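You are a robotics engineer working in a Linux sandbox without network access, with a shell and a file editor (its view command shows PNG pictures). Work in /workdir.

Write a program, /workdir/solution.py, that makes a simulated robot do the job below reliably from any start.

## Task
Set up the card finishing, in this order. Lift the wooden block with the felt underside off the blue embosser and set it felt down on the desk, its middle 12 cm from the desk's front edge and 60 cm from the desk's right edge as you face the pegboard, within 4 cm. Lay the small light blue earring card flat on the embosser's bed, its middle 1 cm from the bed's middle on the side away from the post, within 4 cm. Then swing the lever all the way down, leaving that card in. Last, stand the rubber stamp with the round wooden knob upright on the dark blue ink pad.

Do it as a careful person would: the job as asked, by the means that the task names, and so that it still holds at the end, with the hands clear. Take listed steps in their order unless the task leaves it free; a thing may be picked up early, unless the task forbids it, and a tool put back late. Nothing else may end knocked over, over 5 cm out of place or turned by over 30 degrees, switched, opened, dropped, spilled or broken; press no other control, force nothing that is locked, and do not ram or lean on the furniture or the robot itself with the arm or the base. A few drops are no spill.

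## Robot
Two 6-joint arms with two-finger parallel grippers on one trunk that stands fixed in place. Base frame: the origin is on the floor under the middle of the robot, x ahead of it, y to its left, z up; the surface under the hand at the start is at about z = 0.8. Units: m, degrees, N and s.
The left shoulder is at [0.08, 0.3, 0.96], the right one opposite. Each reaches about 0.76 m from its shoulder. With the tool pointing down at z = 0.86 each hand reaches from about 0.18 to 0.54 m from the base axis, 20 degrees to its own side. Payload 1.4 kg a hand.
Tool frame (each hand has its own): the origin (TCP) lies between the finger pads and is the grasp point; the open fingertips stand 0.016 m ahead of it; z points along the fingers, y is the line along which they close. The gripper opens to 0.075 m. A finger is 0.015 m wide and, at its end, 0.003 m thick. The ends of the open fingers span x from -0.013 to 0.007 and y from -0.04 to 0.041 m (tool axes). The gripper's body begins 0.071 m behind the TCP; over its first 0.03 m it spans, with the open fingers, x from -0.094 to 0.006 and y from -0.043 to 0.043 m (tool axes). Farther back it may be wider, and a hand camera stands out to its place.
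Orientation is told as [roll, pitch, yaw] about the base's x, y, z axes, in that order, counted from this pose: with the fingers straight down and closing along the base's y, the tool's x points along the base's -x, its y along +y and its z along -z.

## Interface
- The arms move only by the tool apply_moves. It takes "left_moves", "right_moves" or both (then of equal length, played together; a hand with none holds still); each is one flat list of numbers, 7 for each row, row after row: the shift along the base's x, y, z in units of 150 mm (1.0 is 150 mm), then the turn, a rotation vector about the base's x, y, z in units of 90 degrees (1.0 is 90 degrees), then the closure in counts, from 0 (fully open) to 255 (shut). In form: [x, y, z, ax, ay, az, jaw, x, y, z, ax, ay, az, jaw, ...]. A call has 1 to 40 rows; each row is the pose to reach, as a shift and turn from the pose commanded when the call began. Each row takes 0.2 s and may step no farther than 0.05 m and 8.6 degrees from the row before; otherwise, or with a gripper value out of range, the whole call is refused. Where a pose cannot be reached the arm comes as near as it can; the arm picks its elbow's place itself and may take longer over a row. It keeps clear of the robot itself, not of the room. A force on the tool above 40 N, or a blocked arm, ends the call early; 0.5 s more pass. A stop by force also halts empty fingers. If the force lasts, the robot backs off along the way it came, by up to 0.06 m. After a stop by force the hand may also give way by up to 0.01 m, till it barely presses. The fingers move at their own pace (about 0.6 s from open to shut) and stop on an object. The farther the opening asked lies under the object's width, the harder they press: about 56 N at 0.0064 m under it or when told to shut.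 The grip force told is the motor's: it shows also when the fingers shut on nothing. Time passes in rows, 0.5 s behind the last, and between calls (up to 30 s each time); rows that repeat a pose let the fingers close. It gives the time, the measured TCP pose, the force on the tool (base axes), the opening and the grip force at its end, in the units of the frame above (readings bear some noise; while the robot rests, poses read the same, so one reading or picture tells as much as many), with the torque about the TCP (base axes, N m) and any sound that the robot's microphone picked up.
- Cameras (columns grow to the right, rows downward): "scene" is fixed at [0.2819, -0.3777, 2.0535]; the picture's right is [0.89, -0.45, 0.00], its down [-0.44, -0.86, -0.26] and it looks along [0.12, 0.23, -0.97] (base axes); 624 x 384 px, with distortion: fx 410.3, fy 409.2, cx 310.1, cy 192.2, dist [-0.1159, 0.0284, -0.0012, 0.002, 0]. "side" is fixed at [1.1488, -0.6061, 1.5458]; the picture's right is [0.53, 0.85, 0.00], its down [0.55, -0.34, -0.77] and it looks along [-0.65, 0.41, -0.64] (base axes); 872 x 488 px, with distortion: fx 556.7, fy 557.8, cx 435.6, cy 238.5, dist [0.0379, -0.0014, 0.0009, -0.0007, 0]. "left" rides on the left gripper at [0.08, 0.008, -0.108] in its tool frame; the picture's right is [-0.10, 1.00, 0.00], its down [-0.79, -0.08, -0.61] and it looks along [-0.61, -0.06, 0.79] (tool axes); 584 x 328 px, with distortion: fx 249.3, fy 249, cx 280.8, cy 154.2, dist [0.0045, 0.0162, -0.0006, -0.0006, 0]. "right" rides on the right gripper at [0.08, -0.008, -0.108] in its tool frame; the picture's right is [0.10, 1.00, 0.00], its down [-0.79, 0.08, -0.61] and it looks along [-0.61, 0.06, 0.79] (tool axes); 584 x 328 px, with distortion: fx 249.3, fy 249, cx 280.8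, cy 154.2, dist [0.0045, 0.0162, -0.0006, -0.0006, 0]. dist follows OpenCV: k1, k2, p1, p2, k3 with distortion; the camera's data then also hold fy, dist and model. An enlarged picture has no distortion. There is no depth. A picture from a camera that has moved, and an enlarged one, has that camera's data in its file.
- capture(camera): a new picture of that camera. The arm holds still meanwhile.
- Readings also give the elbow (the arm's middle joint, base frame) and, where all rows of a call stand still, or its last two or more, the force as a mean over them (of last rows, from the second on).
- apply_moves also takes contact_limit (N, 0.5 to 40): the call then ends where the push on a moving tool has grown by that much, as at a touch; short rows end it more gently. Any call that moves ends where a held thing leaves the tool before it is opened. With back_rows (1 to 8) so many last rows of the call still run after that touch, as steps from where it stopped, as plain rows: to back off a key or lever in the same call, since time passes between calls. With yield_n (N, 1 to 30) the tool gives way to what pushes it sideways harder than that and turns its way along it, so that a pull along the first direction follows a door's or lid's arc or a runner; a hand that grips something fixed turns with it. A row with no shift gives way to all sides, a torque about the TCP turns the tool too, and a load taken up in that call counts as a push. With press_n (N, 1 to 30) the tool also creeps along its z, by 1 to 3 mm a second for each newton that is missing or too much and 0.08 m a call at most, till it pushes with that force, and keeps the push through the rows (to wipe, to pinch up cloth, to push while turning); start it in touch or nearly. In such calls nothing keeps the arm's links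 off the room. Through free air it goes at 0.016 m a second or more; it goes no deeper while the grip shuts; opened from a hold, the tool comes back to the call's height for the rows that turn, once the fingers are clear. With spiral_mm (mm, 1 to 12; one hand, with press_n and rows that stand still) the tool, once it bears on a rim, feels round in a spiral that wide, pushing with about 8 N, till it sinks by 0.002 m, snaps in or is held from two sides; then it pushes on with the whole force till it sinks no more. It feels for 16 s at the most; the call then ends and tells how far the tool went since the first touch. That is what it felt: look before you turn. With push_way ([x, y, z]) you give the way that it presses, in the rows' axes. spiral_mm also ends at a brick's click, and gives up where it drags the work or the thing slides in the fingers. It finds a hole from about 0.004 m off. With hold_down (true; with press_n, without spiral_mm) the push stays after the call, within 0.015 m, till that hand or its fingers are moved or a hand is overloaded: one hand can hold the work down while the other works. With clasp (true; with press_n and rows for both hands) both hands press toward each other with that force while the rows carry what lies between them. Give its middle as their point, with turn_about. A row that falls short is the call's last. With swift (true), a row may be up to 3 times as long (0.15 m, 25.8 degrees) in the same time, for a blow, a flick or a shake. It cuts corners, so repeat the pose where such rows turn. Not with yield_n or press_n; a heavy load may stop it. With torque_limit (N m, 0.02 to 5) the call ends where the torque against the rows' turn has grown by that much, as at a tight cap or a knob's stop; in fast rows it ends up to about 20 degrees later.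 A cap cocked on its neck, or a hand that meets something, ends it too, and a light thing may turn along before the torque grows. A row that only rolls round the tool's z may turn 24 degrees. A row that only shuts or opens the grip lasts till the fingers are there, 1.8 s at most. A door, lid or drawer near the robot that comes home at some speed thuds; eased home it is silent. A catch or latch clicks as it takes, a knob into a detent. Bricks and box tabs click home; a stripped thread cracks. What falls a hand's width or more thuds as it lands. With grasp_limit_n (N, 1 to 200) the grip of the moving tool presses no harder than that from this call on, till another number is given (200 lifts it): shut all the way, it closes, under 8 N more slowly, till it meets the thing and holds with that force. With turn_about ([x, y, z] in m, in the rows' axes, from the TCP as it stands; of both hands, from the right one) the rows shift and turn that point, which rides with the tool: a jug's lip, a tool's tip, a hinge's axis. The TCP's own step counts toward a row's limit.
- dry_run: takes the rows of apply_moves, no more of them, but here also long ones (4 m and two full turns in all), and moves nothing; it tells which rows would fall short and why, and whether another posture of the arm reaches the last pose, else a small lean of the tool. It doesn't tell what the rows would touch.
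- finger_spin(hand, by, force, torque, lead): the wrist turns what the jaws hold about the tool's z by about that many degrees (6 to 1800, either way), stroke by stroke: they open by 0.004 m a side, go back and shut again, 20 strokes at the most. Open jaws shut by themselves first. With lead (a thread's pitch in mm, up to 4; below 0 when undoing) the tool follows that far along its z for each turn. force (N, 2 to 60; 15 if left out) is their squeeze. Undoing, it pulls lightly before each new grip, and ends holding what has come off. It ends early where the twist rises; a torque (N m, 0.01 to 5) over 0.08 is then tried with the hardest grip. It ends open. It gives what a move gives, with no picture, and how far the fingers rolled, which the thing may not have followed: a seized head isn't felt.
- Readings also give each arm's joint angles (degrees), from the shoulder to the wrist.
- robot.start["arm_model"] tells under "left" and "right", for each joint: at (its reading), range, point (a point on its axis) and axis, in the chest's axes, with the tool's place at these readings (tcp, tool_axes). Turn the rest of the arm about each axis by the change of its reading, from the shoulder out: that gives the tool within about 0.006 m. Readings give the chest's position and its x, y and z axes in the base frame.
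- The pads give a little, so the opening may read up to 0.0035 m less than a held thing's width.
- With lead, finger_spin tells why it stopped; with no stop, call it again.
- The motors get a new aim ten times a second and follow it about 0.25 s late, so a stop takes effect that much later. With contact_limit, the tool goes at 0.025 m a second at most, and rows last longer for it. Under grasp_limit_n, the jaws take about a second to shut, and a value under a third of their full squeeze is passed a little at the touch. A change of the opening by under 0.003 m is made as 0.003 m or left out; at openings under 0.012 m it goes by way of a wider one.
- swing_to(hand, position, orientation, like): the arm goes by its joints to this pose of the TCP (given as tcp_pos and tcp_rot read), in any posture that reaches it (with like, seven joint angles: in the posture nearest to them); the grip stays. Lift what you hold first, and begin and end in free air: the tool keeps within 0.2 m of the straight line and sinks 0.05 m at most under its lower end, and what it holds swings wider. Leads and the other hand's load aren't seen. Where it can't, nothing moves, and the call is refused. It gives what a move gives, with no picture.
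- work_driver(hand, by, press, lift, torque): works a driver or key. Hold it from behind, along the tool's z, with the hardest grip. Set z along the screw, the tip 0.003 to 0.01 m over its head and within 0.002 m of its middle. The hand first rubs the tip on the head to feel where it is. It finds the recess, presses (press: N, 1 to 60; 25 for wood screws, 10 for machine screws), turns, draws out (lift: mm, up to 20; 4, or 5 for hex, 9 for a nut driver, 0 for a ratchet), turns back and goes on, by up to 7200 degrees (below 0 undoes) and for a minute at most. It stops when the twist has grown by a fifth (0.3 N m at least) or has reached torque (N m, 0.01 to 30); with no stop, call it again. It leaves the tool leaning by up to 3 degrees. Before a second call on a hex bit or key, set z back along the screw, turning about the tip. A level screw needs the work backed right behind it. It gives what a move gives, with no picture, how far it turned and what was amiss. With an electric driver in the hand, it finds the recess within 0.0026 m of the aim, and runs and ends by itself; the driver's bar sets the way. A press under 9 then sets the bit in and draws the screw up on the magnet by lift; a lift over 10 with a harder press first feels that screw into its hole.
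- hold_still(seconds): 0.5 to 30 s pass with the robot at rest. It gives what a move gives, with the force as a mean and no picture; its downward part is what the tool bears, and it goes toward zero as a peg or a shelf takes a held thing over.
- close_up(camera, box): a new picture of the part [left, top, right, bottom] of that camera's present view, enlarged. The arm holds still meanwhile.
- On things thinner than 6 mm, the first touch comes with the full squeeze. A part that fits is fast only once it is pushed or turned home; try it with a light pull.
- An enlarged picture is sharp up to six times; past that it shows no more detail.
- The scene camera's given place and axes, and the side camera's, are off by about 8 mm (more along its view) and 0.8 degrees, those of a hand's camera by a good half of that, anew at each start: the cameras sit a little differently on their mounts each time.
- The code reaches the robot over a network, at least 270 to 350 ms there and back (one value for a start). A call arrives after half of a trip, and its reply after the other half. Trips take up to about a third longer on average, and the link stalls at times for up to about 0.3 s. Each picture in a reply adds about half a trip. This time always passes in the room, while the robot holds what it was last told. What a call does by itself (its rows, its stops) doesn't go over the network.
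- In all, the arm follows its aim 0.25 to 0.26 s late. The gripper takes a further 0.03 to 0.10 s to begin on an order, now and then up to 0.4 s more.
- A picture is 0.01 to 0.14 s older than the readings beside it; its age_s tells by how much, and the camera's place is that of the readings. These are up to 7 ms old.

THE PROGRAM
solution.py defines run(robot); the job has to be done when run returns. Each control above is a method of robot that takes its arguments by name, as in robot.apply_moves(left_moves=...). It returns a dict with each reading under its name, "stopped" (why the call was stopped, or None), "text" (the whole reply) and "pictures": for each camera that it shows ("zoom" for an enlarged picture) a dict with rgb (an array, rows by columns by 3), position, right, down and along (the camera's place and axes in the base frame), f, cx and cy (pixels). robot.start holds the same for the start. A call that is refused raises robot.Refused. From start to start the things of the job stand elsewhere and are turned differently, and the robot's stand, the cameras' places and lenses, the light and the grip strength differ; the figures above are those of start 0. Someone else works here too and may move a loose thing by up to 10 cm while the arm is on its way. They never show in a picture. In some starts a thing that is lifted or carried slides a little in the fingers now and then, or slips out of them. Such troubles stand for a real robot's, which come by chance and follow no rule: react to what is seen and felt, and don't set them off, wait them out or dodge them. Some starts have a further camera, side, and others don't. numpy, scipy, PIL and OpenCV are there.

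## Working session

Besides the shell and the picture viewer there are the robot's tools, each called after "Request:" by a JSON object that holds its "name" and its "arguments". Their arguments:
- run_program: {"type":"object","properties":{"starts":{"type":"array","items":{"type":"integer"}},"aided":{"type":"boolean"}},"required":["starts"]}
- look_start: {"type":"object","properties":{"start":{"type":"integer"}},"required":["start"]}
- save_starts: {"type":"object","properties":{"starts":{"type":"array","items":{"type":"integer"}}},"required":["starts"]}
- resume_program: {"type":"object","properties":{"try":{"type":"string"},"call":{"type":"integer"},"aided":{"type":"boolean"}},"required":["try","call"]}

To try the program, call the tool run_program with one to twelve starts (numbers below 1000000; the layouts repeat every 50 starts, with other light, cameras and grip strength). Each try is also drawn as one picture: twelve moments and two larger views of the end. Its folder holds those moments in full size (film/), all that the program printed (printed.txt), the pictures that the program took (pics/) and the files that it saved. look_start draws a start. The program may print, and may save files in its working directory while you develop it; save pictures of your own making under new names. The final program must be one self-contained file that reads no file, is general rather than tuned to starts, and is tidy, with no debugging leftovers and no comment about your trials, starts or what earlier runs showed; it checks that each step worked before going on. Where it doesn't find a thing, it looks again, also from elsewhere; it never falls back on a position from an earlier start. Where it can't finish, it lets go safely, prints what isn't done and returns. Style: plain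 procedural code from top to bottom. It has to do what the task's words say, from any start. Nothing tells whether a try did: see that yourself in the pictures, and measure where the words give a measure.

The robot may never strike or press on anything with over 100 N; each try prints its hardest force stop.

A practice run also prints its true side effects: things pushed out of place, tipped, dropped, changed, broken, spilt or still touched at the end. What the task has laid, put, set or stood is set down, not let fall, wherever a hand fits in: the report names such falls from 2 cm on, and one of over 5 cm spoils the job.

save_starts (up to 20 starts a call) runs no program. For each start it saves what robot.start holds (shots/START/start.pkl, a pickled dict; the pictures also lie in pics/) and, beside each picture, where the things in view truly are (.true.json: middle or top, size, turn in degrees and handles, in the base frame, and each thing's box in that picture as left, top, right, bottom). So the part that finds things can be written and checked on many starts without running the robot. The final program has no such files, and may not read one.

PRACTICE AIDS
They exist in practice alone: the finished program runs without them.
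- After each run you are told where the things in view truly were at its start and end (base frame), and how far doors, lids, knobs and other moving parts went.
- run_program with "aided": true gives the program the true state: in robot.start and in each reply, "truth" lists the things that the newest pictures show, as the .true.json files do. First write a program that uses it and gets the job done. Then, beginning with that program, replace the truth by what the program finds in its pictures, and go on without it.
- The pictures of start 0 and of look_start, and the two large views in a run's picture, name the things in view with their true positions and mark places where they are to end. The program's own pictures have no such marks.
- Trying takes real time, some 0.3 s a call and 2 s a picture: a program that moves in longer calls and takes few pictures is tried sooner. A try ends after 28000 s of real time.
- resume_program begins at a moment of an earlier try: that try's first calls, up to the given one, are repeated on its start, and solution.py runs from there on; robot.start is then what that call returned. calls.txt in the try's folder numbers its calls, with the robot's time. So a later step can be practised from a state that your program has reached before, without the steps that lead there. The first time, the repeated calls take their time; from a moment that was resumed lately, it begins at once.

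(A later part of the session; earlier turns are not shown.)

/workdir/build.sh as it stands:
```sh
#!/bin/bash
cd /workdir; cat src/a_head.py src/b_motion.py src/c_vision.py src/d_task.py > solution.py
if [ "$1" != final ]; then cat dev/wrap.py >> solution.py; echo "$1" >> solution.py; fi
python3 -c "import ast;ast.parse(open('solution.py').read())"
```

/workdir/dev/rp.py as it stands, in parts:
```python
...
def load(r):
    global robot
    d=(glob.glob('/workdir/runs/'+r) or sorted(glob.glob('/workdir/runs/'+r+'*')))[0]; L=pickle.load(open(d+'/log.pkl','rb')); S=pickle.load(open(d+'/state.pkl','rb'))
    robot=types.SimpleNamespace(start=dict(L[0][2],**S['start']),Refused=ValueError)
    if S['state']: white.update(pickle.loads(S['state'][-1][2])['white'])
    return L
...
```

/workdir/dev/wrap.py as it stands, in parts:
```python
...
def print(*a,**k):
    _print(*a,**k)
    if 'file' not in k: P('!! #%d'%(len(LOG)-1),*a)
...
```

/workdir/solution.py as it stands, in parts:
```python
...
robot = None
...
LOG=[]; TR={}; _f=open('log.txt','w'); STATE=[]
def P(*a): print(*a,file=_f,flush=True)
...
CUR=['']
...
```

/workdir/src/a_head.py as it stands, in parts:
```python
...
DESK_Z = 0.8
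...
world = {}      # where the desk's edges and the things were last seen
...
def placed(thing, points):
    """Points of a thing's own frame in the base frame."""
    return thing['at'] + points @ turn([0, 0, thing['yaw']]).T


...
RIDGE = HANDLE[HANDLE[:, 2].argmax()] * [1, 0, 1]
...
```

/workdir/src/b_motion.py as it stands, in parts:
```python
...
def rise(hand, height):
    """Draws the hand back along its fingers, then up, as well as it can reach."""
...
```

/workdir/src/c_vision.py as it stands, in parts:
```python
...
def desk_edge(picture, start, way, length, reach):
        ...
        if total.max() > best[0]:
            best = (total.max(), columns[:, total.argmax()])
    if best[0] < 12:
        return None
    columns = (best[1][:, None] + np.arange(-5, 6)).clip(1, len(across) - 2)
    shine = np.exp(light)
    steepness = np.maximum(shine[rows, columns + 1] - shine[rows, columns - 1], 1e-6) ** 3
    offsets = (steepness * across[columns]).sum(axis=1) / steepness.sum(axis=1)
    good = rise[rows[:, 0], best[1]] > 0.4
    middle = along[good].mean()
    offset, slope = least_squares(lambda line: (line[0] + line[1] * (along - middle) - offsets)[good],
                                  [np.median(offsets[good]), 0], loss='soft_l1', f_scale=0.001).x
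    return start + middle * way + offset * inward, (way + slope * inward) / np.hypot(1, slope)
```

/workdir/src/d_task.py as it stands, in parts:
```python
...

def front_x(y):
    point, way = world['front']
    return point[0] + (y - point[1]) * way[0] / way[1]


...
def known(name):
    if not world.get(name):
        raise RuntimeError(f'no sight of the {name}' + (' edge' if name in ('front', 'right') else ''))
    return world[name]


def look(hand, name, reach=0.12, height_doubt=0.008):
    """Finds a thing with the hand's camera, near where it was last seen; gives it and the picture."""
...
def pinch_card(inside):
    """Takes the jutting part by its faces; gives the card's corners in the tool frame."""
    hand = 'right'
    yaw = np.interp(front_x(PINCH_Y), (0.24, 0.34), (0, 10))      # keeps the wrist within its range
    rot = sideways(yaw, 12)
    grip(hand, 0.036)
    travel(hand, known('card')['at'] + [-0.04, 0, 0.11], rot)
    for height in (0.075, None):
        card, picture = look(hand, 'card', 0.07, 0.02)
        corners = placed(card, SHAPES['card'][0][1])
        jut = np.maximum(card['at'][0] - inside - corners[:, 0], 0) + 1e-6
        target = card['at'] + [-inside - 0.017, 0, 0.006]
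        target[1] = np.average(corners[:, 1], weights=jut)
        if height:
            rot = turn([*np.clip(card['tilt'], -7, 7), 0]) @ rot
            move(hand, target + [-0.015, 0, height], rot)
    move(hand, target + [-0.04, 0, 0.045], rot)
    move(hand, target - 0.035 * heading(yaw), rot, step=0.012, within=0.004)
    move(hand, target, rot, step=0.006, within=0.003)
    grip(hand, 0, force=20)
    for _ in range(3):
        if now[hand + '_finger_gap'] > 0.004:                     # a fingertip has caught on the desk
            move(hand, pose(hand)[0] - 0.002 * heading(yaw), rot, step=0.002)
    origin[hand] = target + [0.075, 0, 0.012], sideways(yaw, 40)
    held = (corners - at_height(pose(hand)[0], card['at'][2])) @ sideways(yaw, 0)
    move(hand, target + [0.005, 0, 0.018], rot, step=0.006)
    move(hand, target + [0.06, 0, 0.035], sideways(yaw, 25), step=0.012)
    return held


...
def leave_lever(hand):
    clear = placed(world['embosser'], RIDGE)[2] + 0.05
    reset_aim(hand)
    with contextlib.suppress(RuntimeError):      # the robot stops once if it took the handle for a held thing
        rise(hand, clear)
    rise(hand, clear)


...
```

Request:
{"name": "run_program", "arguments": {"starts": [1075,1008,1114,1070,1069,1033,1127,1086], "aided": true}}

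```text
start 1075: the program ran to its end; ended at 628 s after 259 calls; force stops 0; side effects: none; picture: runs/072_start1075/film.png
truly, at the start (base frame, m): felt wiping block middle [0.545, -0.095, 0.829], turned -90.0 degrees; desk front top [0.48, -0.1, 0.8], turned -90.0 degrees; earring card middle [0.395, -0.168, 0.8], turned -124.0 degrees; embosser bed top [0.56, -0.05, 0.812], turned -90.0 degrees; embosser lever middle [0.584, -0.05, 0.88], turned to -0.0 degrees (shut 0.0, open 45.0); rubber stamp middle [0.551, 0.21, 0.839], turned -64.0 degrees; ink pad middle [0.439, 0.177, 0.807], turned 18.0 degrees; blue jar lid middle [0.665, 0.265, 0.867], turned -90.0 degrees; white jar lid middle [0.665, 0.34, 0.867], turned -90.0 degrees; blue bead jar middle [0.665, 0.265, 0.835], turned -90.0 degrees; white bead jar middle [0.665, 0.34, 0.835], turned -90.0 degrees; red jar lid middle [0.665, 0.19, 0.867], turned -90.0 degrees; red bead jar middle [0.665, 0.19, 0.835], turned -90.0 degrees; card embosser middle [0.565, -0.05, 0.821], turned -90.0 degrees; bangle middle [0.67, 0.43, 0.803], turned -90.0 degrees; wide shallow drawer middle [0.543, -0.089, 0.698], slid to 0.0 (shut 0.0, open 0.36)
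truly, at the end (base frame, m): felt wiping block middle [0.471, -0.302, 0.817], turned -96.0 degrees; desk front top [0.48, -0.1, 0.8], turned -90.0 degrees; earring card middle [0.572, -0.041, 0.812], turned -117.0 degrees; embosser bed top [0.576, -0.042, 0.812], turned -89.0 degrees; embosser lever middle [0.6, -0.042, 0.88], turned to -0.0 degrees (shut 0.0, open 45.0); rubber stamp middle [0.437, 0.176, 0.854], turned 17.0 degrees; ink pad middle [0.439, 0.177, 0.807], turned 18.0 degrees
truly, parts that move: embosser lever turns from 0 (shut) to 45 (open) degrees: -0 at the start, -0 to 43.2 on the way, -0 at the end; wide shallow drawer slides from 0 (shut) to 360 (open) mm: 0 at the start, 0 to 0 on the way, 0 at the end; tare key slides from 0 (shut) to 2 (open) mm: -0 at the start, -0 to -0 on the way, -0 at the end; right top drawer slides from 0 (shut) to 360 (open) mm: 0 at the start, 0 to 0 on the way, 0 at the end; mirror light key slides from 0 (shut) to 2 (open) mm: -0 at the start, -0 to -0 on the way, -0 at the end; mirror head turns from 0 (shut) to 35 (open) degrees: 0 at the start, 0 to 0 on the way, 0 at the end; right middle drawer slides from 0 (shut) to 360 (open) mm: 0 at the start, 0 to 0 on the way, 0 at the end; counter plus key slides from 0 (shut) to 2 (open) mm: -0 at the start, -0 to -0 on the way, -0 at the end
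move_block: stopped in row 13 (right hand): the held thing left the tool; the commanded pose is now the measured one
move_block: stopped in row 8 (right hand): the held thing left the tool; the commanded pose is now the measured one
All done.

start 1008: the program ran to its end; ended at 506 s after 209 calls; force stops 0; side effects: none; picture: runs/072_start1008/film.png
truly, at the start (base frame, m): felt wiping block middle [0.545, -0.095, 0.829], turned -90.0 degrees; desk front top [0.48, -0.1, 0.8], turned -90.0 degrees; earring card middle [0.432, -0.2, 0.8], turned -142.0 degrees; embosser bed top [0.56, -0.05, 0.812], turned -90.0 degrees; embosser lever middle [0.584, -0.05, 0.88], turned to -0.0 degrees (shut 0.0, open 45.0); rubber stamp middle [0.542, 0.149, 0.839], turned -165.0 degrees; ink pad middle [0.374, 0.089, 0.807], turned -58.0 degrees; blue jar lid middle [0.665, 0.265, 0.867], turned -90.0 degrees; white jar lid middle [0.665, 0.34, 0.867], turned -90.0 degrees; blue bead jar middle [0.665, 0.265, 0.835], turned -90.0 degrees; white bead jar middle [0.665, 0.34, 0.835], turned -90.0 degrees; red jar lid middle [0.665, 0.19, 0.867], turned -90.0 degrees; red bead jar middle [0.665, 0.19, 0.835], turned -90.0 degrees; bangle middle [0.67, 0.43, 0.803], turned -90.0 degrees; card embosser middle [0.565, -0.05, 0.821], turned -90.0 degrees; wide shallow drawer middle [0.543, -0.089, 0.698], slid to 0.0 (shut 0.0, open 0.36)
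truly, at the end (base frame, m): felt wiping block middle [0.452, -0.297, 0.817], turned -91.0 degrees; desk front top [0.48, -0.1, 0.8], turned -90.0 degrees; earring card middle [0.533, -0.052, 0.812], turned -119.0 degrees; embosser bed top [0.557, -0.051, 0.812], turned -91.0 degrees; embosser lever middle [0.581, -0.051, 0.88], turned to -0.0 degrees (shut 0.0, open 45.0); rubber stamp middle [0.373, 0.085, 0.854], turned 122.0 degrees; ink pad middle [0.374, 0.089, 0.807], turned -58.0 degrees
truly, parts that move: embosser lever turns from 0 (shut) to 45 (open) degrees: -0 at the start, -0 to 45 on the way, -0 at the end; wide shallow drawer slides from 0 (shut) to 360 (open) mm: 0 at the start, 0 to 0 on the way, 0 at the end; right top drawer slides from 0 (shut) to 360 (open) mm: 0 at the start, 0 to 0 on the way, 0 at the end; mirror light key slides from 0 (shut) to 2 (open) mm: -0 at the start, -0 to -0 on the way, -0 at the end; mirror head turns from 0 (shut) to 35 (open) degrees: 0 at the start, 0 to 0 on the way, 0 at the end; right middle drawer slides from 0 (shut) to 360 (open) mm: 0 at the start, 0 to 0 on the way, 0 at the end; counter plus key slides from 0 (shut) to 2 (open) mm: -0 at the start, -0 to -0 on the way, -0 at the end; counter zero key slides from 0 (shut) to 2 (open) mm: -0 at the start, -0 to -0 on the way, -0 at the end
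All done.

start 1114: the program ran to its end; ended at 486 s after 204 calls; force stops 0; side effects: none; picture: runs/072_start1114/film.png
truly, at the start (base frame, m): felt wiping block middle [0.495, -0.095, 0.829], turned -90.0 degrees; desk front top [0.43, -0.1, 0.8], turned -90.0 degrees; earring card middle [0.52, -0.266, 0.8], turned 78.0 degrees; embosser bed top [0.51, -0.05, 0.812], turned -90.0 degrees; embosser lever middle [0.534, -0.05, 0.88], turned to -0.0 degrees (shut 0.0, open 45.0); rubber stamp middle [0.493, 0.17, 0.839], turned -169.0 degrees; ink pad middle [0.361, 0.14, 0.807], turned 16.0 degrees; blue jar lid middle [0.615, 0.265, 0.867], turned -90.0 degrees; white jar lid middle [0.615, 0.34, 0.867], turned -90.0 degrees; blue bead jar middle [0.615, 0.265, 0.835], turned -90.0 degrees; white bead jar middle [0.615, 0.34, 0.835], turned -90.0 degrees; red jar lid middle [0.615, 0.19, 0.867], turned -90.0 degrees; red bead jar middle [0.615, 0.19, 0.835], turned -90.0 degrees; bangle middle [0.62, 0.43, 0.803], turned -90.0 degrees; card embosser middle [0.515, -0.05, 0.821], turned -90.0 degrees; wide shallow drawer middle [0.493, -0.089, 0.698], slid to 0.0 (shut 0.0, open 0.36)
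truly, at the end (base frame, m): felt wiping block middle [0.411, -0.296, 0.817], turned -91.0 degrees; desk front top [0.43, -0.1, 0.8], turned -90.0 degrees; earring card middle [0.506, -0.051, 0.812], turned 112.0 degrees; embosser bed top [0.51, -0.05, 0.812], turned -90.0 degrees; embosser lever middle [0.534, -0.05, 0.88], turned to -0.0 degrees (shut 0.0, open 45.0); rubber stamp middle [0.36, 0.137, 0.854], turned -161.0 degrees; ink pad middle [0.361, 0.14, 0.807], turned 16.0 degrees
truly, parts that move: embosser lever turns from 0 (shut) to 45 (open) degrees: -0 at the start, -0 to 43.3 on the way, -0 at the end; wide shallow drawer slides from 0 (shut) to 360 (open) mm: 0 at the start, 0 to 0 on the way, 0 at the end; right top drawer slides from 0 (shut) to 360 (open) mm: 0 at the start, 0 to 0 on the way, 0 at the end; tare key slides from 0 (shut) to 2 (open) mm: -0 at the start, -0 to -0 on the way, -0 at the end; right middle drawer slides from 0 (shut) to 360 (open) mm: 0 at the start, 0 to 0 on the way, 0 at the end; mirror head turns from 0 (shut) to 35 (open) degrees: 0 at the start, 0 to 0 on the way, 0 at the end; counter plus key slides from 0 (shut) to 2 (open) mm: -0 at the start, -0 to -0 on the way, -0 at the end; counter zero key slides from 0 (shut) to 2 (open) mm: -0 at the start, -0 to -0 on the way, -0 at the end
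All done.

start 1070: the program ran to its end; ended at 567 s after 247 calls; force stops 0; side effects: none; picture: runs/072_start1070/film.png
truly, at the start (base frame, m): felt wiping block middle [0.445, -0.045, 0.829], turned -90.0 degrees; desk front top [0.38, -0.05, 0.8], turned -90.0 degrees; earring card middle [0.51, -0.172, 0.8], turned 176.0 degrees; embosser bed top [0.46, 0.0, 0.812], turned -90.0 degrees; embosser lever middle [0.484, 0.0, 0.88], turned to -0.0 degrees (shut 0.0, open 45.0); rubber stamp middle [0.432, 0.203, 0.839], turned 148.0 degrees; ink pad middle [0.327, 0.051, 0.807], turned -177.0 degrees; blue jar lid middle [0.565, 0.315, 0.867], turned -90.0 degrees; blue bead jar middle [0.565, 0.315, 0.835], turned -90.0 degrees; red jar lid middle [0.565, 0.24, 0.867], turned -90.0 degrees; red bead jar middle [0.565, 0.24, 0.835], turned -90.0 degrees; white jar lid middle [0.565, 0.39, 0.867], turned -90.0 degrees; white bead jar middle [0.565, 0.39, 0.835], turned -90.0 degrees; bangle middle [0.57, 0.48, 0.803], turned -90.0 degrees; index card middle [0.565, -0.52, 0.801], turned -90.0 degrees; resin pendant middle [0.68, 0.295, 0.803], turned 0.0 degrees
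truly, at the end (base frame, m): felt wiping block middle [0.36, -0.227, 0.817], turned -91.0 degrees; desk front top [0.38, -0.05, 0.8], turned -90.0 degrees; earring card middle [0.453, -0.001, 0.812], turned -140.0 degrees; embosser bed top [0.46, 0.0, 0.812], turned -90.0 degrees; embosser lever middle [0.484, 0.0, 0.88], turned to -0.0 degrees (shut 0.0, open 45.0); rubber stamp middle [0.325, 0.053, 0.854], turned -177.0 degrees; ink pad middle [0.327, 0.051, 0.807], turned -177.0 degrees
truly, parts that move: embosser lever turns from 0 (shut) to 45 (open) degrees: -0 at the start, -0 to 43.4 on the way, -0 at the end; wide shallow drawer slides from 0 (shut) to 360 (open) mm: 0 at the start, 0 to 0 on the way, 0 at the end; right top drawer slides from 0 (shut) to 360 (open) mm: 0 at the start, 0 to 0 on the way, 0 at the end; tare key slides from 0 (shut) to 2 (open) mm: -0 at the start, -0 to -0 on the way, -0 at the end; counter plus key slides from 0 (shut) to 2 (open) mm: -0 at the start, -0 to -0 on the way, -0 at the end; mirror light key slides from 0 (shut) to 2 (open) mm: -0 at the start, -0 to -0 on the way, -0 at the end; mirror head turns from 0 (shut) to 35 (open) degrees: 0 at the start, 0 to 0 on the way, 0 at the end; right middle drawer slides from 0 (shut) to 360 (open) mm: 0 at the start, 0 to 0 on the way, 0 at the end
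get_card_ready: no sight of the card
All done.

start 1069: the program ran to its end; ended at 490 s after 201 calls; force stops 0; side effects: none; picture: runs/072_start1069/film.png
truly, at the start (base frame, m): felt wiping block middle [0.495, -0.095, 0.829], turned -90.0 degrees; desk front top [0.43, -0.1, 0.8], turned -90.0 degrees; earring card middle [0.32, -0.177, 0.8], turned -130.0 degrees; embosser bed top [0.51, -0.05, 0.812], turned -90.0 degrees; embosser lever middle [0.534, -0.05, 0.88], turned to -0.0 degrees (shut 0.0, open 45.0); rubber stamp middle [0.54, 0.07, 0.839], turned 83.0 degrees; ink pad middle [0.37, 0.162, 0.807], turned 47.0 degrees; blue jar lid middle [0.615, 0.265, 0.867], turned -90.0 degrees; white jar lid middle [0.615, 0.34, 0.867], turned -90.0 degrees; blue bead jar middle [0.615, 0.265, 0.835], turned -90.0 degrees; white bead jar middle [0.615, 0.34, 0.835], turned -90.0 degrees; red jar lid middle [0.615, 0.19, 0.867], turned -90.0 degrees; red bead jar middle [0.615, 0.19, 0.835], turned -90.0 degrees; bangle middle [0.62, 0.43, 0.803], turned -90.0 degrees; card embosser middle [0.515, -0.05, 0.821], turned -90.0 degrees; wide shallow drawer middle [0.493, -0.089, 0.698], slid to 0.0 (shut 0.0, open 0.36)
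truly, at the end (base frame, m): felt wiping block middle [0.402, -0.303, 0.817], turned -90.0 degrees; desk front top [0.43, -0.1, 0.8], turned -90.0 degrees; earring card middle [0.492, -0.049, 0.812], turned -109.0 degrees; embosser bed top [0.51, -0.05, 0.812], turned -90.0 degrees; embosser lever middle [0.534, -0.05, 0.88], turned to -0.0 degrees (shut 0.0, open 45.0); rubber stamp middle [0.37, 0.162, 0.854], turned 51.0 degrees; ink pad middle [0.37, 0.162, 0.807], turned 47.0 degrees
truly, parts that move: embosser lever turns from 0 (shut) to 45 (open) degrees: -0 at the start, -0 to 43.9 on the way, -0 at the end; wide shallow drawer slides from 0 (shut) to 360 (open) mm: 0 at the start, 0 to 0 on the way, 0 at the end; right top drawer slides from 0 (shut) to 360 (open) mm: 0 at the start, 0 to 0 on the way, 0 at the end; tare key slides from 0 (shut) to 2 (open) mm: -0 at the start, -0 to -0 on the way, -0 at the end; mirror light key slides from 0 (shut) to 2 (open) mm: -0 at the start, -0 to -0 on the way, -0 at the end; mirror head turns from 0 (shut) to 35 (open) degrees: 0 at the start, 0 to 0 on the way, 0 at the end; right middle drawer slides from 0 (shut) to 360 (open) mm: 0 at the start, 0 to 0 on the way, 0 at the end; counter plus key slides from 0 (shut) to 2 (open) mm: -0 at the start, -0 to -0 on the way, -0 at the end
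All done.

start 1033: the program ran to its end; ended at 567 s after 250 calls; force stops 0; side effects: none; picture: runs/072_start1033/film.png
truly, at the start (base frame, m): felt wiping block middle [0.495, -0.045, 0.829], turned -90.0 degrees; desk front top [0.43, -0.05, 0.8], turned -90.0 degrees; earring card middle [0.51, -0.13, 0.8], turned 93.0 degrees; embosser bed top [0.51, 0.0, 0.812], turned -90.0 degrees; embosser lever middle [0.534, 0.0, 0.88], turned to -0.0 degrees (shut 0.0, open 45.0); rubber stamp middle [0.539, 0.125, 0.839], turned 6.0 degrees; ink pad middle [0.409, 0.211, 0.807], turned -113.0 degrees; blue jar lid middle [0.615, 0.315, 0.867], turned -90.0 degrees; blue bead jar middle [0.615, 0.315, 0.835], turned -90.0 degrees; red jar lid middle [0.615, 0.24, 0.867], turned -90.0 degrees; red bead jar middle [0.615, 0.24, 0.835], turned -90.0 degrees; white jar lid middle [0.615, 0.39, 0.867], turned -90.0 degrees; white bead jar middle [0.615, 0.39, 0.835], turned -90.0 degrees; bangle middle [0.62, 0.48, 0.803], turned -90.0 degrees; index card middle [0.615, -0.52, 0.801], turned -90.0 degrees; card embosser middle [0.515, 0.0, 0.821], turned -90.0 degrees
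truly, at the end (base frame, m): felt wiping block middle [0.405, -0.254, 0.817], turned -90.0 degrees; desk front top [0.43, -0.05, 0.8], turned -90.0 degrees; earring card middle [0.496, 0.001, 0.812], turned 124.0 degrees; embosser bed top [0.506, 0.0, 0.812], turned -90.0 degrees; embosser lever middle [0.53, 0.0, 0.88], turned to -0.0 degrees (shut 0.0, open 45.0); rubber stamp middle [0.409, 0.212, 0.854], turned 68.0 degrees; ink pad middle [0.409, 0.211, 0.807], turned -113.0 degrees
truly, parts that move: embosser lever turns from 0 (shut) to 45 (open) degrees: -0 at the start, -0 to 43.5 on the way, -0 at the end; wide shallow drawer slides from 0 (shut) to 360 (open) mm: 0 at the start, 0 to 0 on the way, 0 at the end; right top drawer slides from 0 (shut) to 360 (open) mm: 0 at the start, 0 to 0 on the way, 0 at the end; tare key slides from 0 (shut) to 2 (open) mm: -0 at the start, -0 to -0 on the way, -0 at the end; mirror light key slides from 0 (shut) to 2 (open) mm: -0 at the start, -0 to -0 on the way, -0 at the end; mirror head turns from 0 (shut) to 35 (open) degrees: 0 at the start, 0 to 0 on the way, 0 at the end; right middle drawer slides from 0 (shut) to 360 (open) mm: 0 at the start, 0 to 0 on the way, 0 at the end; counter plus key slides from 0 (shut) to 2 (open) mm: -0 at the start, -0 to -0 on the way, -0 at the end
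get_card_ready: no sight of the card
All done.

start 1127: the program ran to its end; ended at 515 s after 215 calls; force stops 0; side effects: none; picture: runs/072_start1127/film.png
truly, at the start (base frame, m): felt wiping block middle [0.445, -0.095, 0.829], turned -90.0 degrees; desk front top [0.38, -0.1, 0.8], turned -90.0 degrees; earring card middle [0.509, -0.219, 0.8], turned -158.0 degrees; embosser bed top [0.46, -0.05, 0.812], turned -90.0 degrees; embosser lever middle [0.484, -0.05, 0.88], turned to -0.0 degrees (shut 0.0, open 45.0); rubber stamp middle [0.403, 0.127, 0.839], turned 45.0 degrees; ink pad middle [0.297, 0.137, 0.807], turned -131.0 degrees; blue jar lid middle [0.565, 0.265, 0.867], turned -90.0 degrees; white jar lid middle [0.565, 0.34, 0.867], turned -90.0 degrees; blue bead jar middle [0.565, 0.265, 0.835], turned -90.0 degrees; white bead jar middle [0.565, 0.34, 0.835], turned -90.0 degrees; red jar lid middle [0.565, 0.19, 0.867], turned -90.0 degrees; red bead jar middle [0.565, 0.19, 0.835], turned -90.0 degrees; bangle middle [0.57, 0.43, 0.803], turned -90.0 degrees; card embosser middle [0.465, -0.05, 0.821], turned -90.0 degrees; wide shallow drawer middle [0.443, -0.089, 0.698], slid to 0.0 (shut 0.0, open 0.36)
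truly, at the end (base frame, m): felt wiping block middle [0.362, -0.295, 0.817], turned -120.0 degrees; desk front top [0.38, -0.1, 0.8], turned -90.0 degrees; earring card middle [0.449, -0.047, 0.812], turned -136.0 degrees; embosser bed top [0.46, -0.05, 0.812], turned -90.0 degrees; embosser lever middle [0.484, -0.05, 0.88], turned to -0.0 degrees (shut 0.0, open 45.0); rubber stamp middle [0.295, 0.135, 0.854], turned 46.0 degrees; ink pad middle [0.297, 0.137, 0.807], turned -131.0 degrees
truly, parts that move: embosser lever turns from 0 (shut) to 45 (open) degrees: -0 at the start, -0 to 43.5 on the way, -0 at the end; wide shallow drawer slides from 0 (shut) to 360 (open) mm: 0 at the start, 0 to 0 on the way, 0 at the end; tare key slides from 0 (shut) to 2 (open) mm: -0 at the start, -0 to -0 on the way, -0 at the end; right top drawer slides from 0 (shut) to 360 (open) mm: 0 at the start, 0 to 0 on the way, 0 at the end; mirror head turns from 0 (shut) to 35 (open) degrees: 0 at the start, 0 to 0 on the way, 0 at the end; right middle drawer slides from 0 (shut) to 360 (open) mm: 0 at the start, 0 to 0 on the way, 0 at the end; counter plus key slides from 0 (shut) to 2 (open) mm: -0 at the start, -0 to -0 on the way, -0 at the end; counter zero key slides from 0 (shut) to 2 (open) mm: -0 at the start, -0 to -0 on the way, -0 at the end
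All done.

start 1086: the program ran to its end; ended at 587 s after 259 calls; force stops 0; side effects: none; picture: runs/072_start1086/film.png
truly, at the start (base frame, m): felt wiping block middle [0.445, -0.045, 0.829], turned -90.0 degrees; desk front top [0.38, -0.05, 0.8], turned -90.0 degrees; earring card middle [0.329, -0.152, 0.8], turned -24.0 degrees; embosser bed top [0.46, 0.0, 0.812], turned -90.0 degrees; embosser lever middle [0.484, 0.0, 0.88], turned to -0.0 degrees (shut 0.0, open 45.0); rubber stamp middle [0.396, 0.169, 0.839], turned -91.0 degrees; ink pad middle [0.314, 0.123, 0.807], turned 110.0 degrees; blue jar lid middle [0.565, 0.315, 0.867], turned -90.0 degrees; blue bead jar middle [0.565, 0.315, 0.835], turned -90.0 degrees; red jar lid middle [0.565, 0.24, 0.867], turned -90.0 degrees; red bead jar middle [0.565, 0.24, 0.835], turned -90.0 degrees; white jar lid middle [0.565, 0.39, 0.867], turned -90.0 degrees; white bead jar middle [0.565, 0.39, 0.835], turned -90.0 degrees; bangle middle [0.57, 0.48, 0.803], turned -90.0 degrees; index card middle [0.565, -0.52, 0.801], turned -90.0 degrees; resin pendant middle [0.68, 0.295, 0.803], turned 0.0 degrees
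truly, at the end (base frame, m): felt wiping block middle [0.354, -0.248, 0.817], turned -90.0 degrees; desk front top [0.38, -0.05, 0.8], turned -90.0 degrees; earring card middle [0.457, 0.0, 0.812], turned 12.0 degrees; embosser bed top [0.46, 0.0, 0.812], turned -90.0 degrees; embosser lever middle [0.484, 0.0, 0.88], turned to -0.0 degrees (shut 0.0, open 45.0); rubber stamp middle [0.308, 0.121, 0.854], turned -75.0 degrees; ink pad middle [0.314, 0.123, 0.807], turned 109.0 degrees; right top drawer middle [0.44, -0.625, 0.672], slid to 0.0 (shut 0.0, open 0.36)
truly, parts that move: embosser lever turns from 0 (shut) to 45 (open) degrees: -0 at the start, -0 to 43.7 on the way, -0 at the end; wide shallow drawer slides from 0 (shut) to 360 (open) mm: 0 at the start, 0 to 0 on the way, 0 at the end; right top drawer slides from 0 (shut) to 360 (open) mm: 0 at the start, 0 to 0 on the way, 0 at the end; tare key slides from 0 (shut) to 2 (open) mm: -0 at the start, -0 to -0 on the way, -0 at the end; counter plus key slides from 0 (shut) to 2 (open) mm: -0 at the start, -0 to -0 on the way, -0 at the end; mirror head turns from 0 (shut) to 35 (open) degrees: 0 at the start, 0 to 0 on the way, 0 at the end; right middle drawer slides from 0 (shut) to 360 (open) mm: 0 at the start, 0 to 0 on the way, 0 at the end; counter zero key slides from 0 (shut) to 2 (open) mm: -0 at the start, -0 to -0 on the way, -0 at the end
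move_block: the block is not at its place
All done.
```

```bash
cd /workdir && python3 dev/acc.py 072; grep -n "card on plate\|== \|!!" runs/072_start1008/log.txt | head -40; grep -n "card on plate\|== \|!!\|STOPPED" runs/072_start1075/log.txt | head -60
```

```text
072_start1008 block [-8 3]    goal est [-3 6]    seen off [-9 4]    | card [-14 -1]  emb [-3 -1]  lev 45.0 | stamp [3 -3]    dyaw 0 z 854 t 503
072_start1033 block [-5 -4]   goal est [-1 -8]   seen off [-11 -5]  | card [-0 1]    emb [-4 0]   lev 43.5 | stamp [-1 -0]   dyaw 1 z 854 t 564
072_start1069 block [-8 -3]   goal est [-3 0]    seen off [-2 2]    | card [-8 1]    emb [0 0]    lev 43.9 | stamp [0 0]     dyaw 4 z 854 t 487
072_start1070 block [0 23]    goal est [-2 20]   seen off [7 -7]    | card [3 -1]    emb [0 0]    lev 43.4 | stamp [2 -2]    dyaw 0 z 854 t 564
072_start1075 block [11 -2]   goal est [10 -7]   seen off [5 21]    | card [6 1]     emb [16 8]   lev 43.2 | stamp [-2 -0]   dyaw -1 z 854 t 626
072_start1086 block [-6 2]    goal est [-11 -4]  seen off [-4 27]   | card [7 0]     emb [0 0]    lev 43.7 | stamp [0 6]     dyaw -4 z 854 t 584
072_start1114 block [1 4]     goal est [0 2]     seen off [8 10]    | card [6 -1]    emb [0 0]    lev 43.3 | stamp [-2 -3]   dyaw 3 z 854 t 483
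072_start1127 block [2 5]     goal est [-6 -3]   seen off [4 19]    | card [-1 3]    emb [0 0]    lev 43.5 | stamp [3 -0]    dyaw -3 z 854 t 512
1:== look_round #0 t=0
15:== get_card_ready #18 t=50
17:== slide_card_near_edge #23 t=63
32:== move_block #50 t=123
49:== lay_card #78 t=194
51:== slide_card_near_edge #79 t=194
59:== move_block #92 t=220
62:== slide_card_over_edge #96 t=229
72:== pinch_card #115 t=261 0.012641969828590211
85:== put_card_on_bed #131 t=304
95:== card_on_bed #142 t=336
99: #146 card on plate ('[-14 -2 0]', 155) card[536 -52 812] y-118 t0 embosser[565 -50 821] y-90 t0
100:== swing_lever #146 t=344
123: #171 card on plate ('[-14 -1 0]', 155) card[533 -52 812] y-119 t0 embosser[562 -51 821] y-91 t0
124:== stand_stamp #171 t=415
151:== lay_card #199 t=482
154:== card_on_bed #200 t=482
158: #204 card on plate ('[-14 -2 0]', 155) card[533 -52 812] y-119 t0 embosser[562 -51 821] y-91 t0
159:== move_block #204 t=494
163:== stand_stamp #207 t=503
168:!! #209 All done.
1:== look_round #0 t=0
15:== get_card_ready #18 t=50
17:== slide_card_near_edge #23 t=63
35:== move_block #57 t=138
45:#72 STOPPED stopped in row 13 (right hand): the held thing left the tool; the commanded pose is now the measured one
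46:!! #72 move_block: stopped in row 13 (right hand): the held thing left the tool; the commanded pose is now the measured one
47:== let_go #72 t=177
49:== move_block #77 t=184
60:#91 STOPPED stopped in row 8 (right hand): the held thing left the tool; the commanded pose is now the measured one
61:!! #91 move_block: stopped in row 8 (right hand): the held thing left the tool; the commanded pose is now the measured one
62:== let_go #91 t=223
64:== move_block #96 t=230
81:== lay_card #121 t=293
83:== slide_card_near_edge #122 t=293
87:== move_block #126 t=303
90:== slide_card_over_edge #130 t=312
105:== pinch_card #162 t=366 0.014321473791959192
117:== put_card_on_bed #175 t=398
127:== card_on_bed #185 t=429
131: #190 card on plate ('[6 1 0]', 145) card[556 -48 812] y-118 t0 embosser[565 -50 821] y-90 t0
132:== swing_lever #190 t=441
153: #219 card on plate ('[6 2 0]', 145) card[572 -41 812] y-117 t0 embosser[581 -42 821] y-89 t0
154:== stand_stamp #219 t=531
182:== lay_card #249 t=604
186:== card_on_bed #250 t=604
190: #254 card on plate ('[6 2 0]', 150) card[572 -41 812] y-117 t0 embosser[581 -42 821] y-89 t0
191:== move_block #254 t=616
196:== stand_stamp #257 t=626
203:!! #259 All done.
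```

View /workdir/runs/072_start1075/film.png

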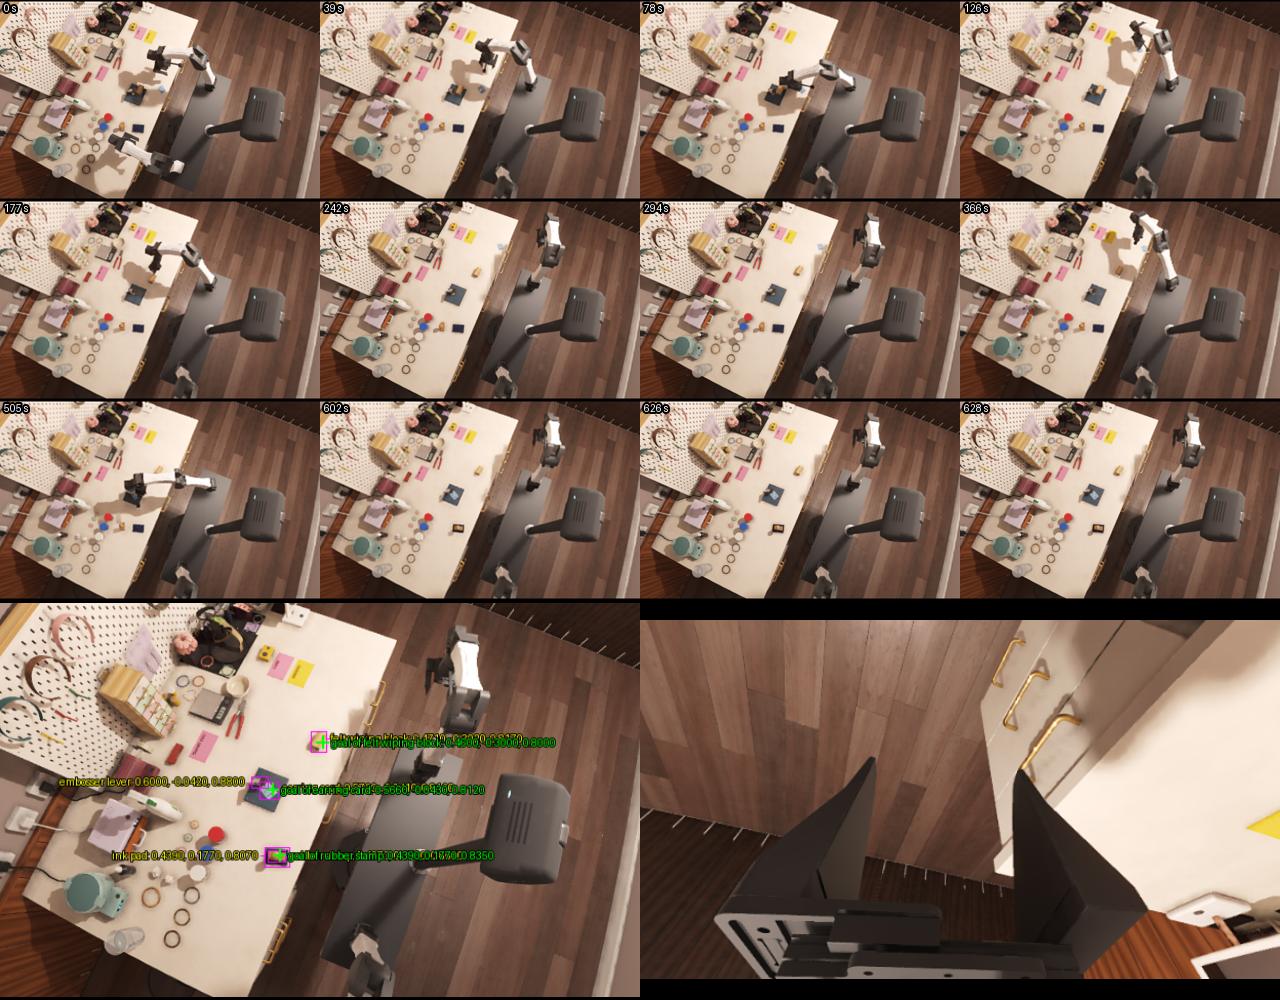

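```bash
cd /workdir && cp -r src src_bak_072 && python3 - <<'E'
import re
def sub(f,a,b):
    s=open(f).read(); assert s.count(a)==1,(a,s.count(a)); open(f,'w').write(s.replace(a,b))
D='src/d_task.py'; C='src/c_vision.py'
sub(D,"        card, picture = look(hand, 'card', 0.07, 0.02)\n","        card, _ = look(hand, 'card', 0.07, 0.02)\n")
sub(D,"def front_x(y):\n    point, way = world['front']\n","def front_x(y):\n    point, way = known('front')\n")
sub(D,"    clear = placed(world['embosser'], RIDGE)[2] + 0.05\n","    clear = DESK_Z + RIDGE[2] + 0.05\n")
sub(C,"""    good = rise[rows[:, 0], best[1]] > 0.4
""","""    good = rise[rows[:, 0], best[1]] > 0.4
    if good.sum() < 6:
        return None
""")
E
python3 - <<'E'
exec(open('/workdir/dev/rp.py').read())
zs=[]
for d in sorted(glob.glob('/workdir/runs/072*')+glob.glob('/workdir/runs/062*')):
    L=load(d.split('/')[-1])
    z=[r['at'][2] for n,k,o in L if k.get('tag')=='swing_lever' for nm,r,_ in k.get('found',[]) if nm=='embosser' and r and k.get('camera')!='scene']
    zs.append(np.round(np.array(z[:3])*1e3-800))
print(zs)
E
cat dev/topple.txt
```

```text
[array([4., 6., 6.]), array([ 5., 11., 11.]), array([-4., -2., -2.]), array([2., 5., 6.]), array([4., 8., 8.]), array([ 4.,  8., 10.]), array([1., 1., 2.]), array([-6., -4., -2.]), array([ -8., -10., -10.]), array([ 6., 11., 13.]), array([-1.,  1.,  1.]), array([1., 3., 6.]), array([0., 0., 2.]), array([-4., -5., -5.]), array([ 7.,  9., 10.]), array([ 8., 10., 11.]), array([2., 2., 4.]), array([2., 4., 3.])]
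_cs=carry_stamp; ONCE=set()
def carry_stamp(hand):
    if ONCE: return _cs(hand)
    ONCE.add(1); rng=np.random.default_rng(int(abs(robot.start['right_tcp_pos'][0]*1e6+robot.start['left_tcp_pos'][1]*1e4)))
    (p,R),st,pad=pose(hand),world['stamp'],world['pad']
    move(hand,p+.025*UP,R,step=.01)
    for _ in range(200):
        tw=rng.uniform(-70,70); sg=rng.choice([-1,1]); q=p+(at_height(pad['at'],p[2])-p)*rng.uniform(0,.7)+np.r_[rng.normal(0,.02,2),.012]
        R2=turn(sg*45*heading(st['yaw']+tw))@turn([0,0,tw])@R
        if box_distance(at_height(q,.805),['pad','embosser'])>.05 and fits(hand,[q],R2,.055,['embosser']): break
    swing(hand,q+.013*UP,R2); move(hand,q,R2); release(hand,.06); P('DROPPED',tru('stamp'))
    raise RuntimeError('the held thing left the tool (test)')
ONLY="look_round(); print(succeeds(stand_stamp,7)); succeeds(survey,1)"
```

```bash
cd /workdir && sed -i 's/clear = DESK_Z + RIDGE\[2\] + 0.05/clear = DESK_Z + RIDGE[2] + 0.06/' src/d_task.py && cat > dev/fuzz.txt <<'E'
RNG=[]; BLIND=[-1]; SEEN=[-1]
def _blind(name):
    f=globals()[name]
    def g(picture,*a,**k):
        if not RNG: RNG.append(np.random.default_rng(int(abs(robot.start['right_tcp_pos'][0]*1e6+robot.start['left_tcp_pos'][1]*1e4))+SEED))
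        n=len(LOG)-1
        if n!=SEEN[0]:
            SEEN[0]=n
            if n>BLIND[0] and RNG[0].random()<RATE:
                BLIND[0]=n+int(RNG[0].choice([0,3,6])); P('@@ BLIND',n,BLIND[0],CUR[0])
        return None if n<=BLIND[0] else f(picture,*a,**k)
    globals()[name]=g
SEED=1; RATE=0.09
for _n in ('locate','desk_edge','card_on_plate'): _blind(_n)
E
./build.sh "$(cat dev/fuzz.txt)"; tail -5 solution.py
```

```text
                BLIND[0]=n+int(RNG[0].choice([0,3,6])); P('@@ BLIND',n,BLIND[0],CUR[0])
        return None if n<=BLIND[0] else f(picture,*a,**k)
    globals()[name]=g
SEED=1; RATE=0.09
for _n in ('locate','desk_edge','card_on_plate'): _blind(_n)
```

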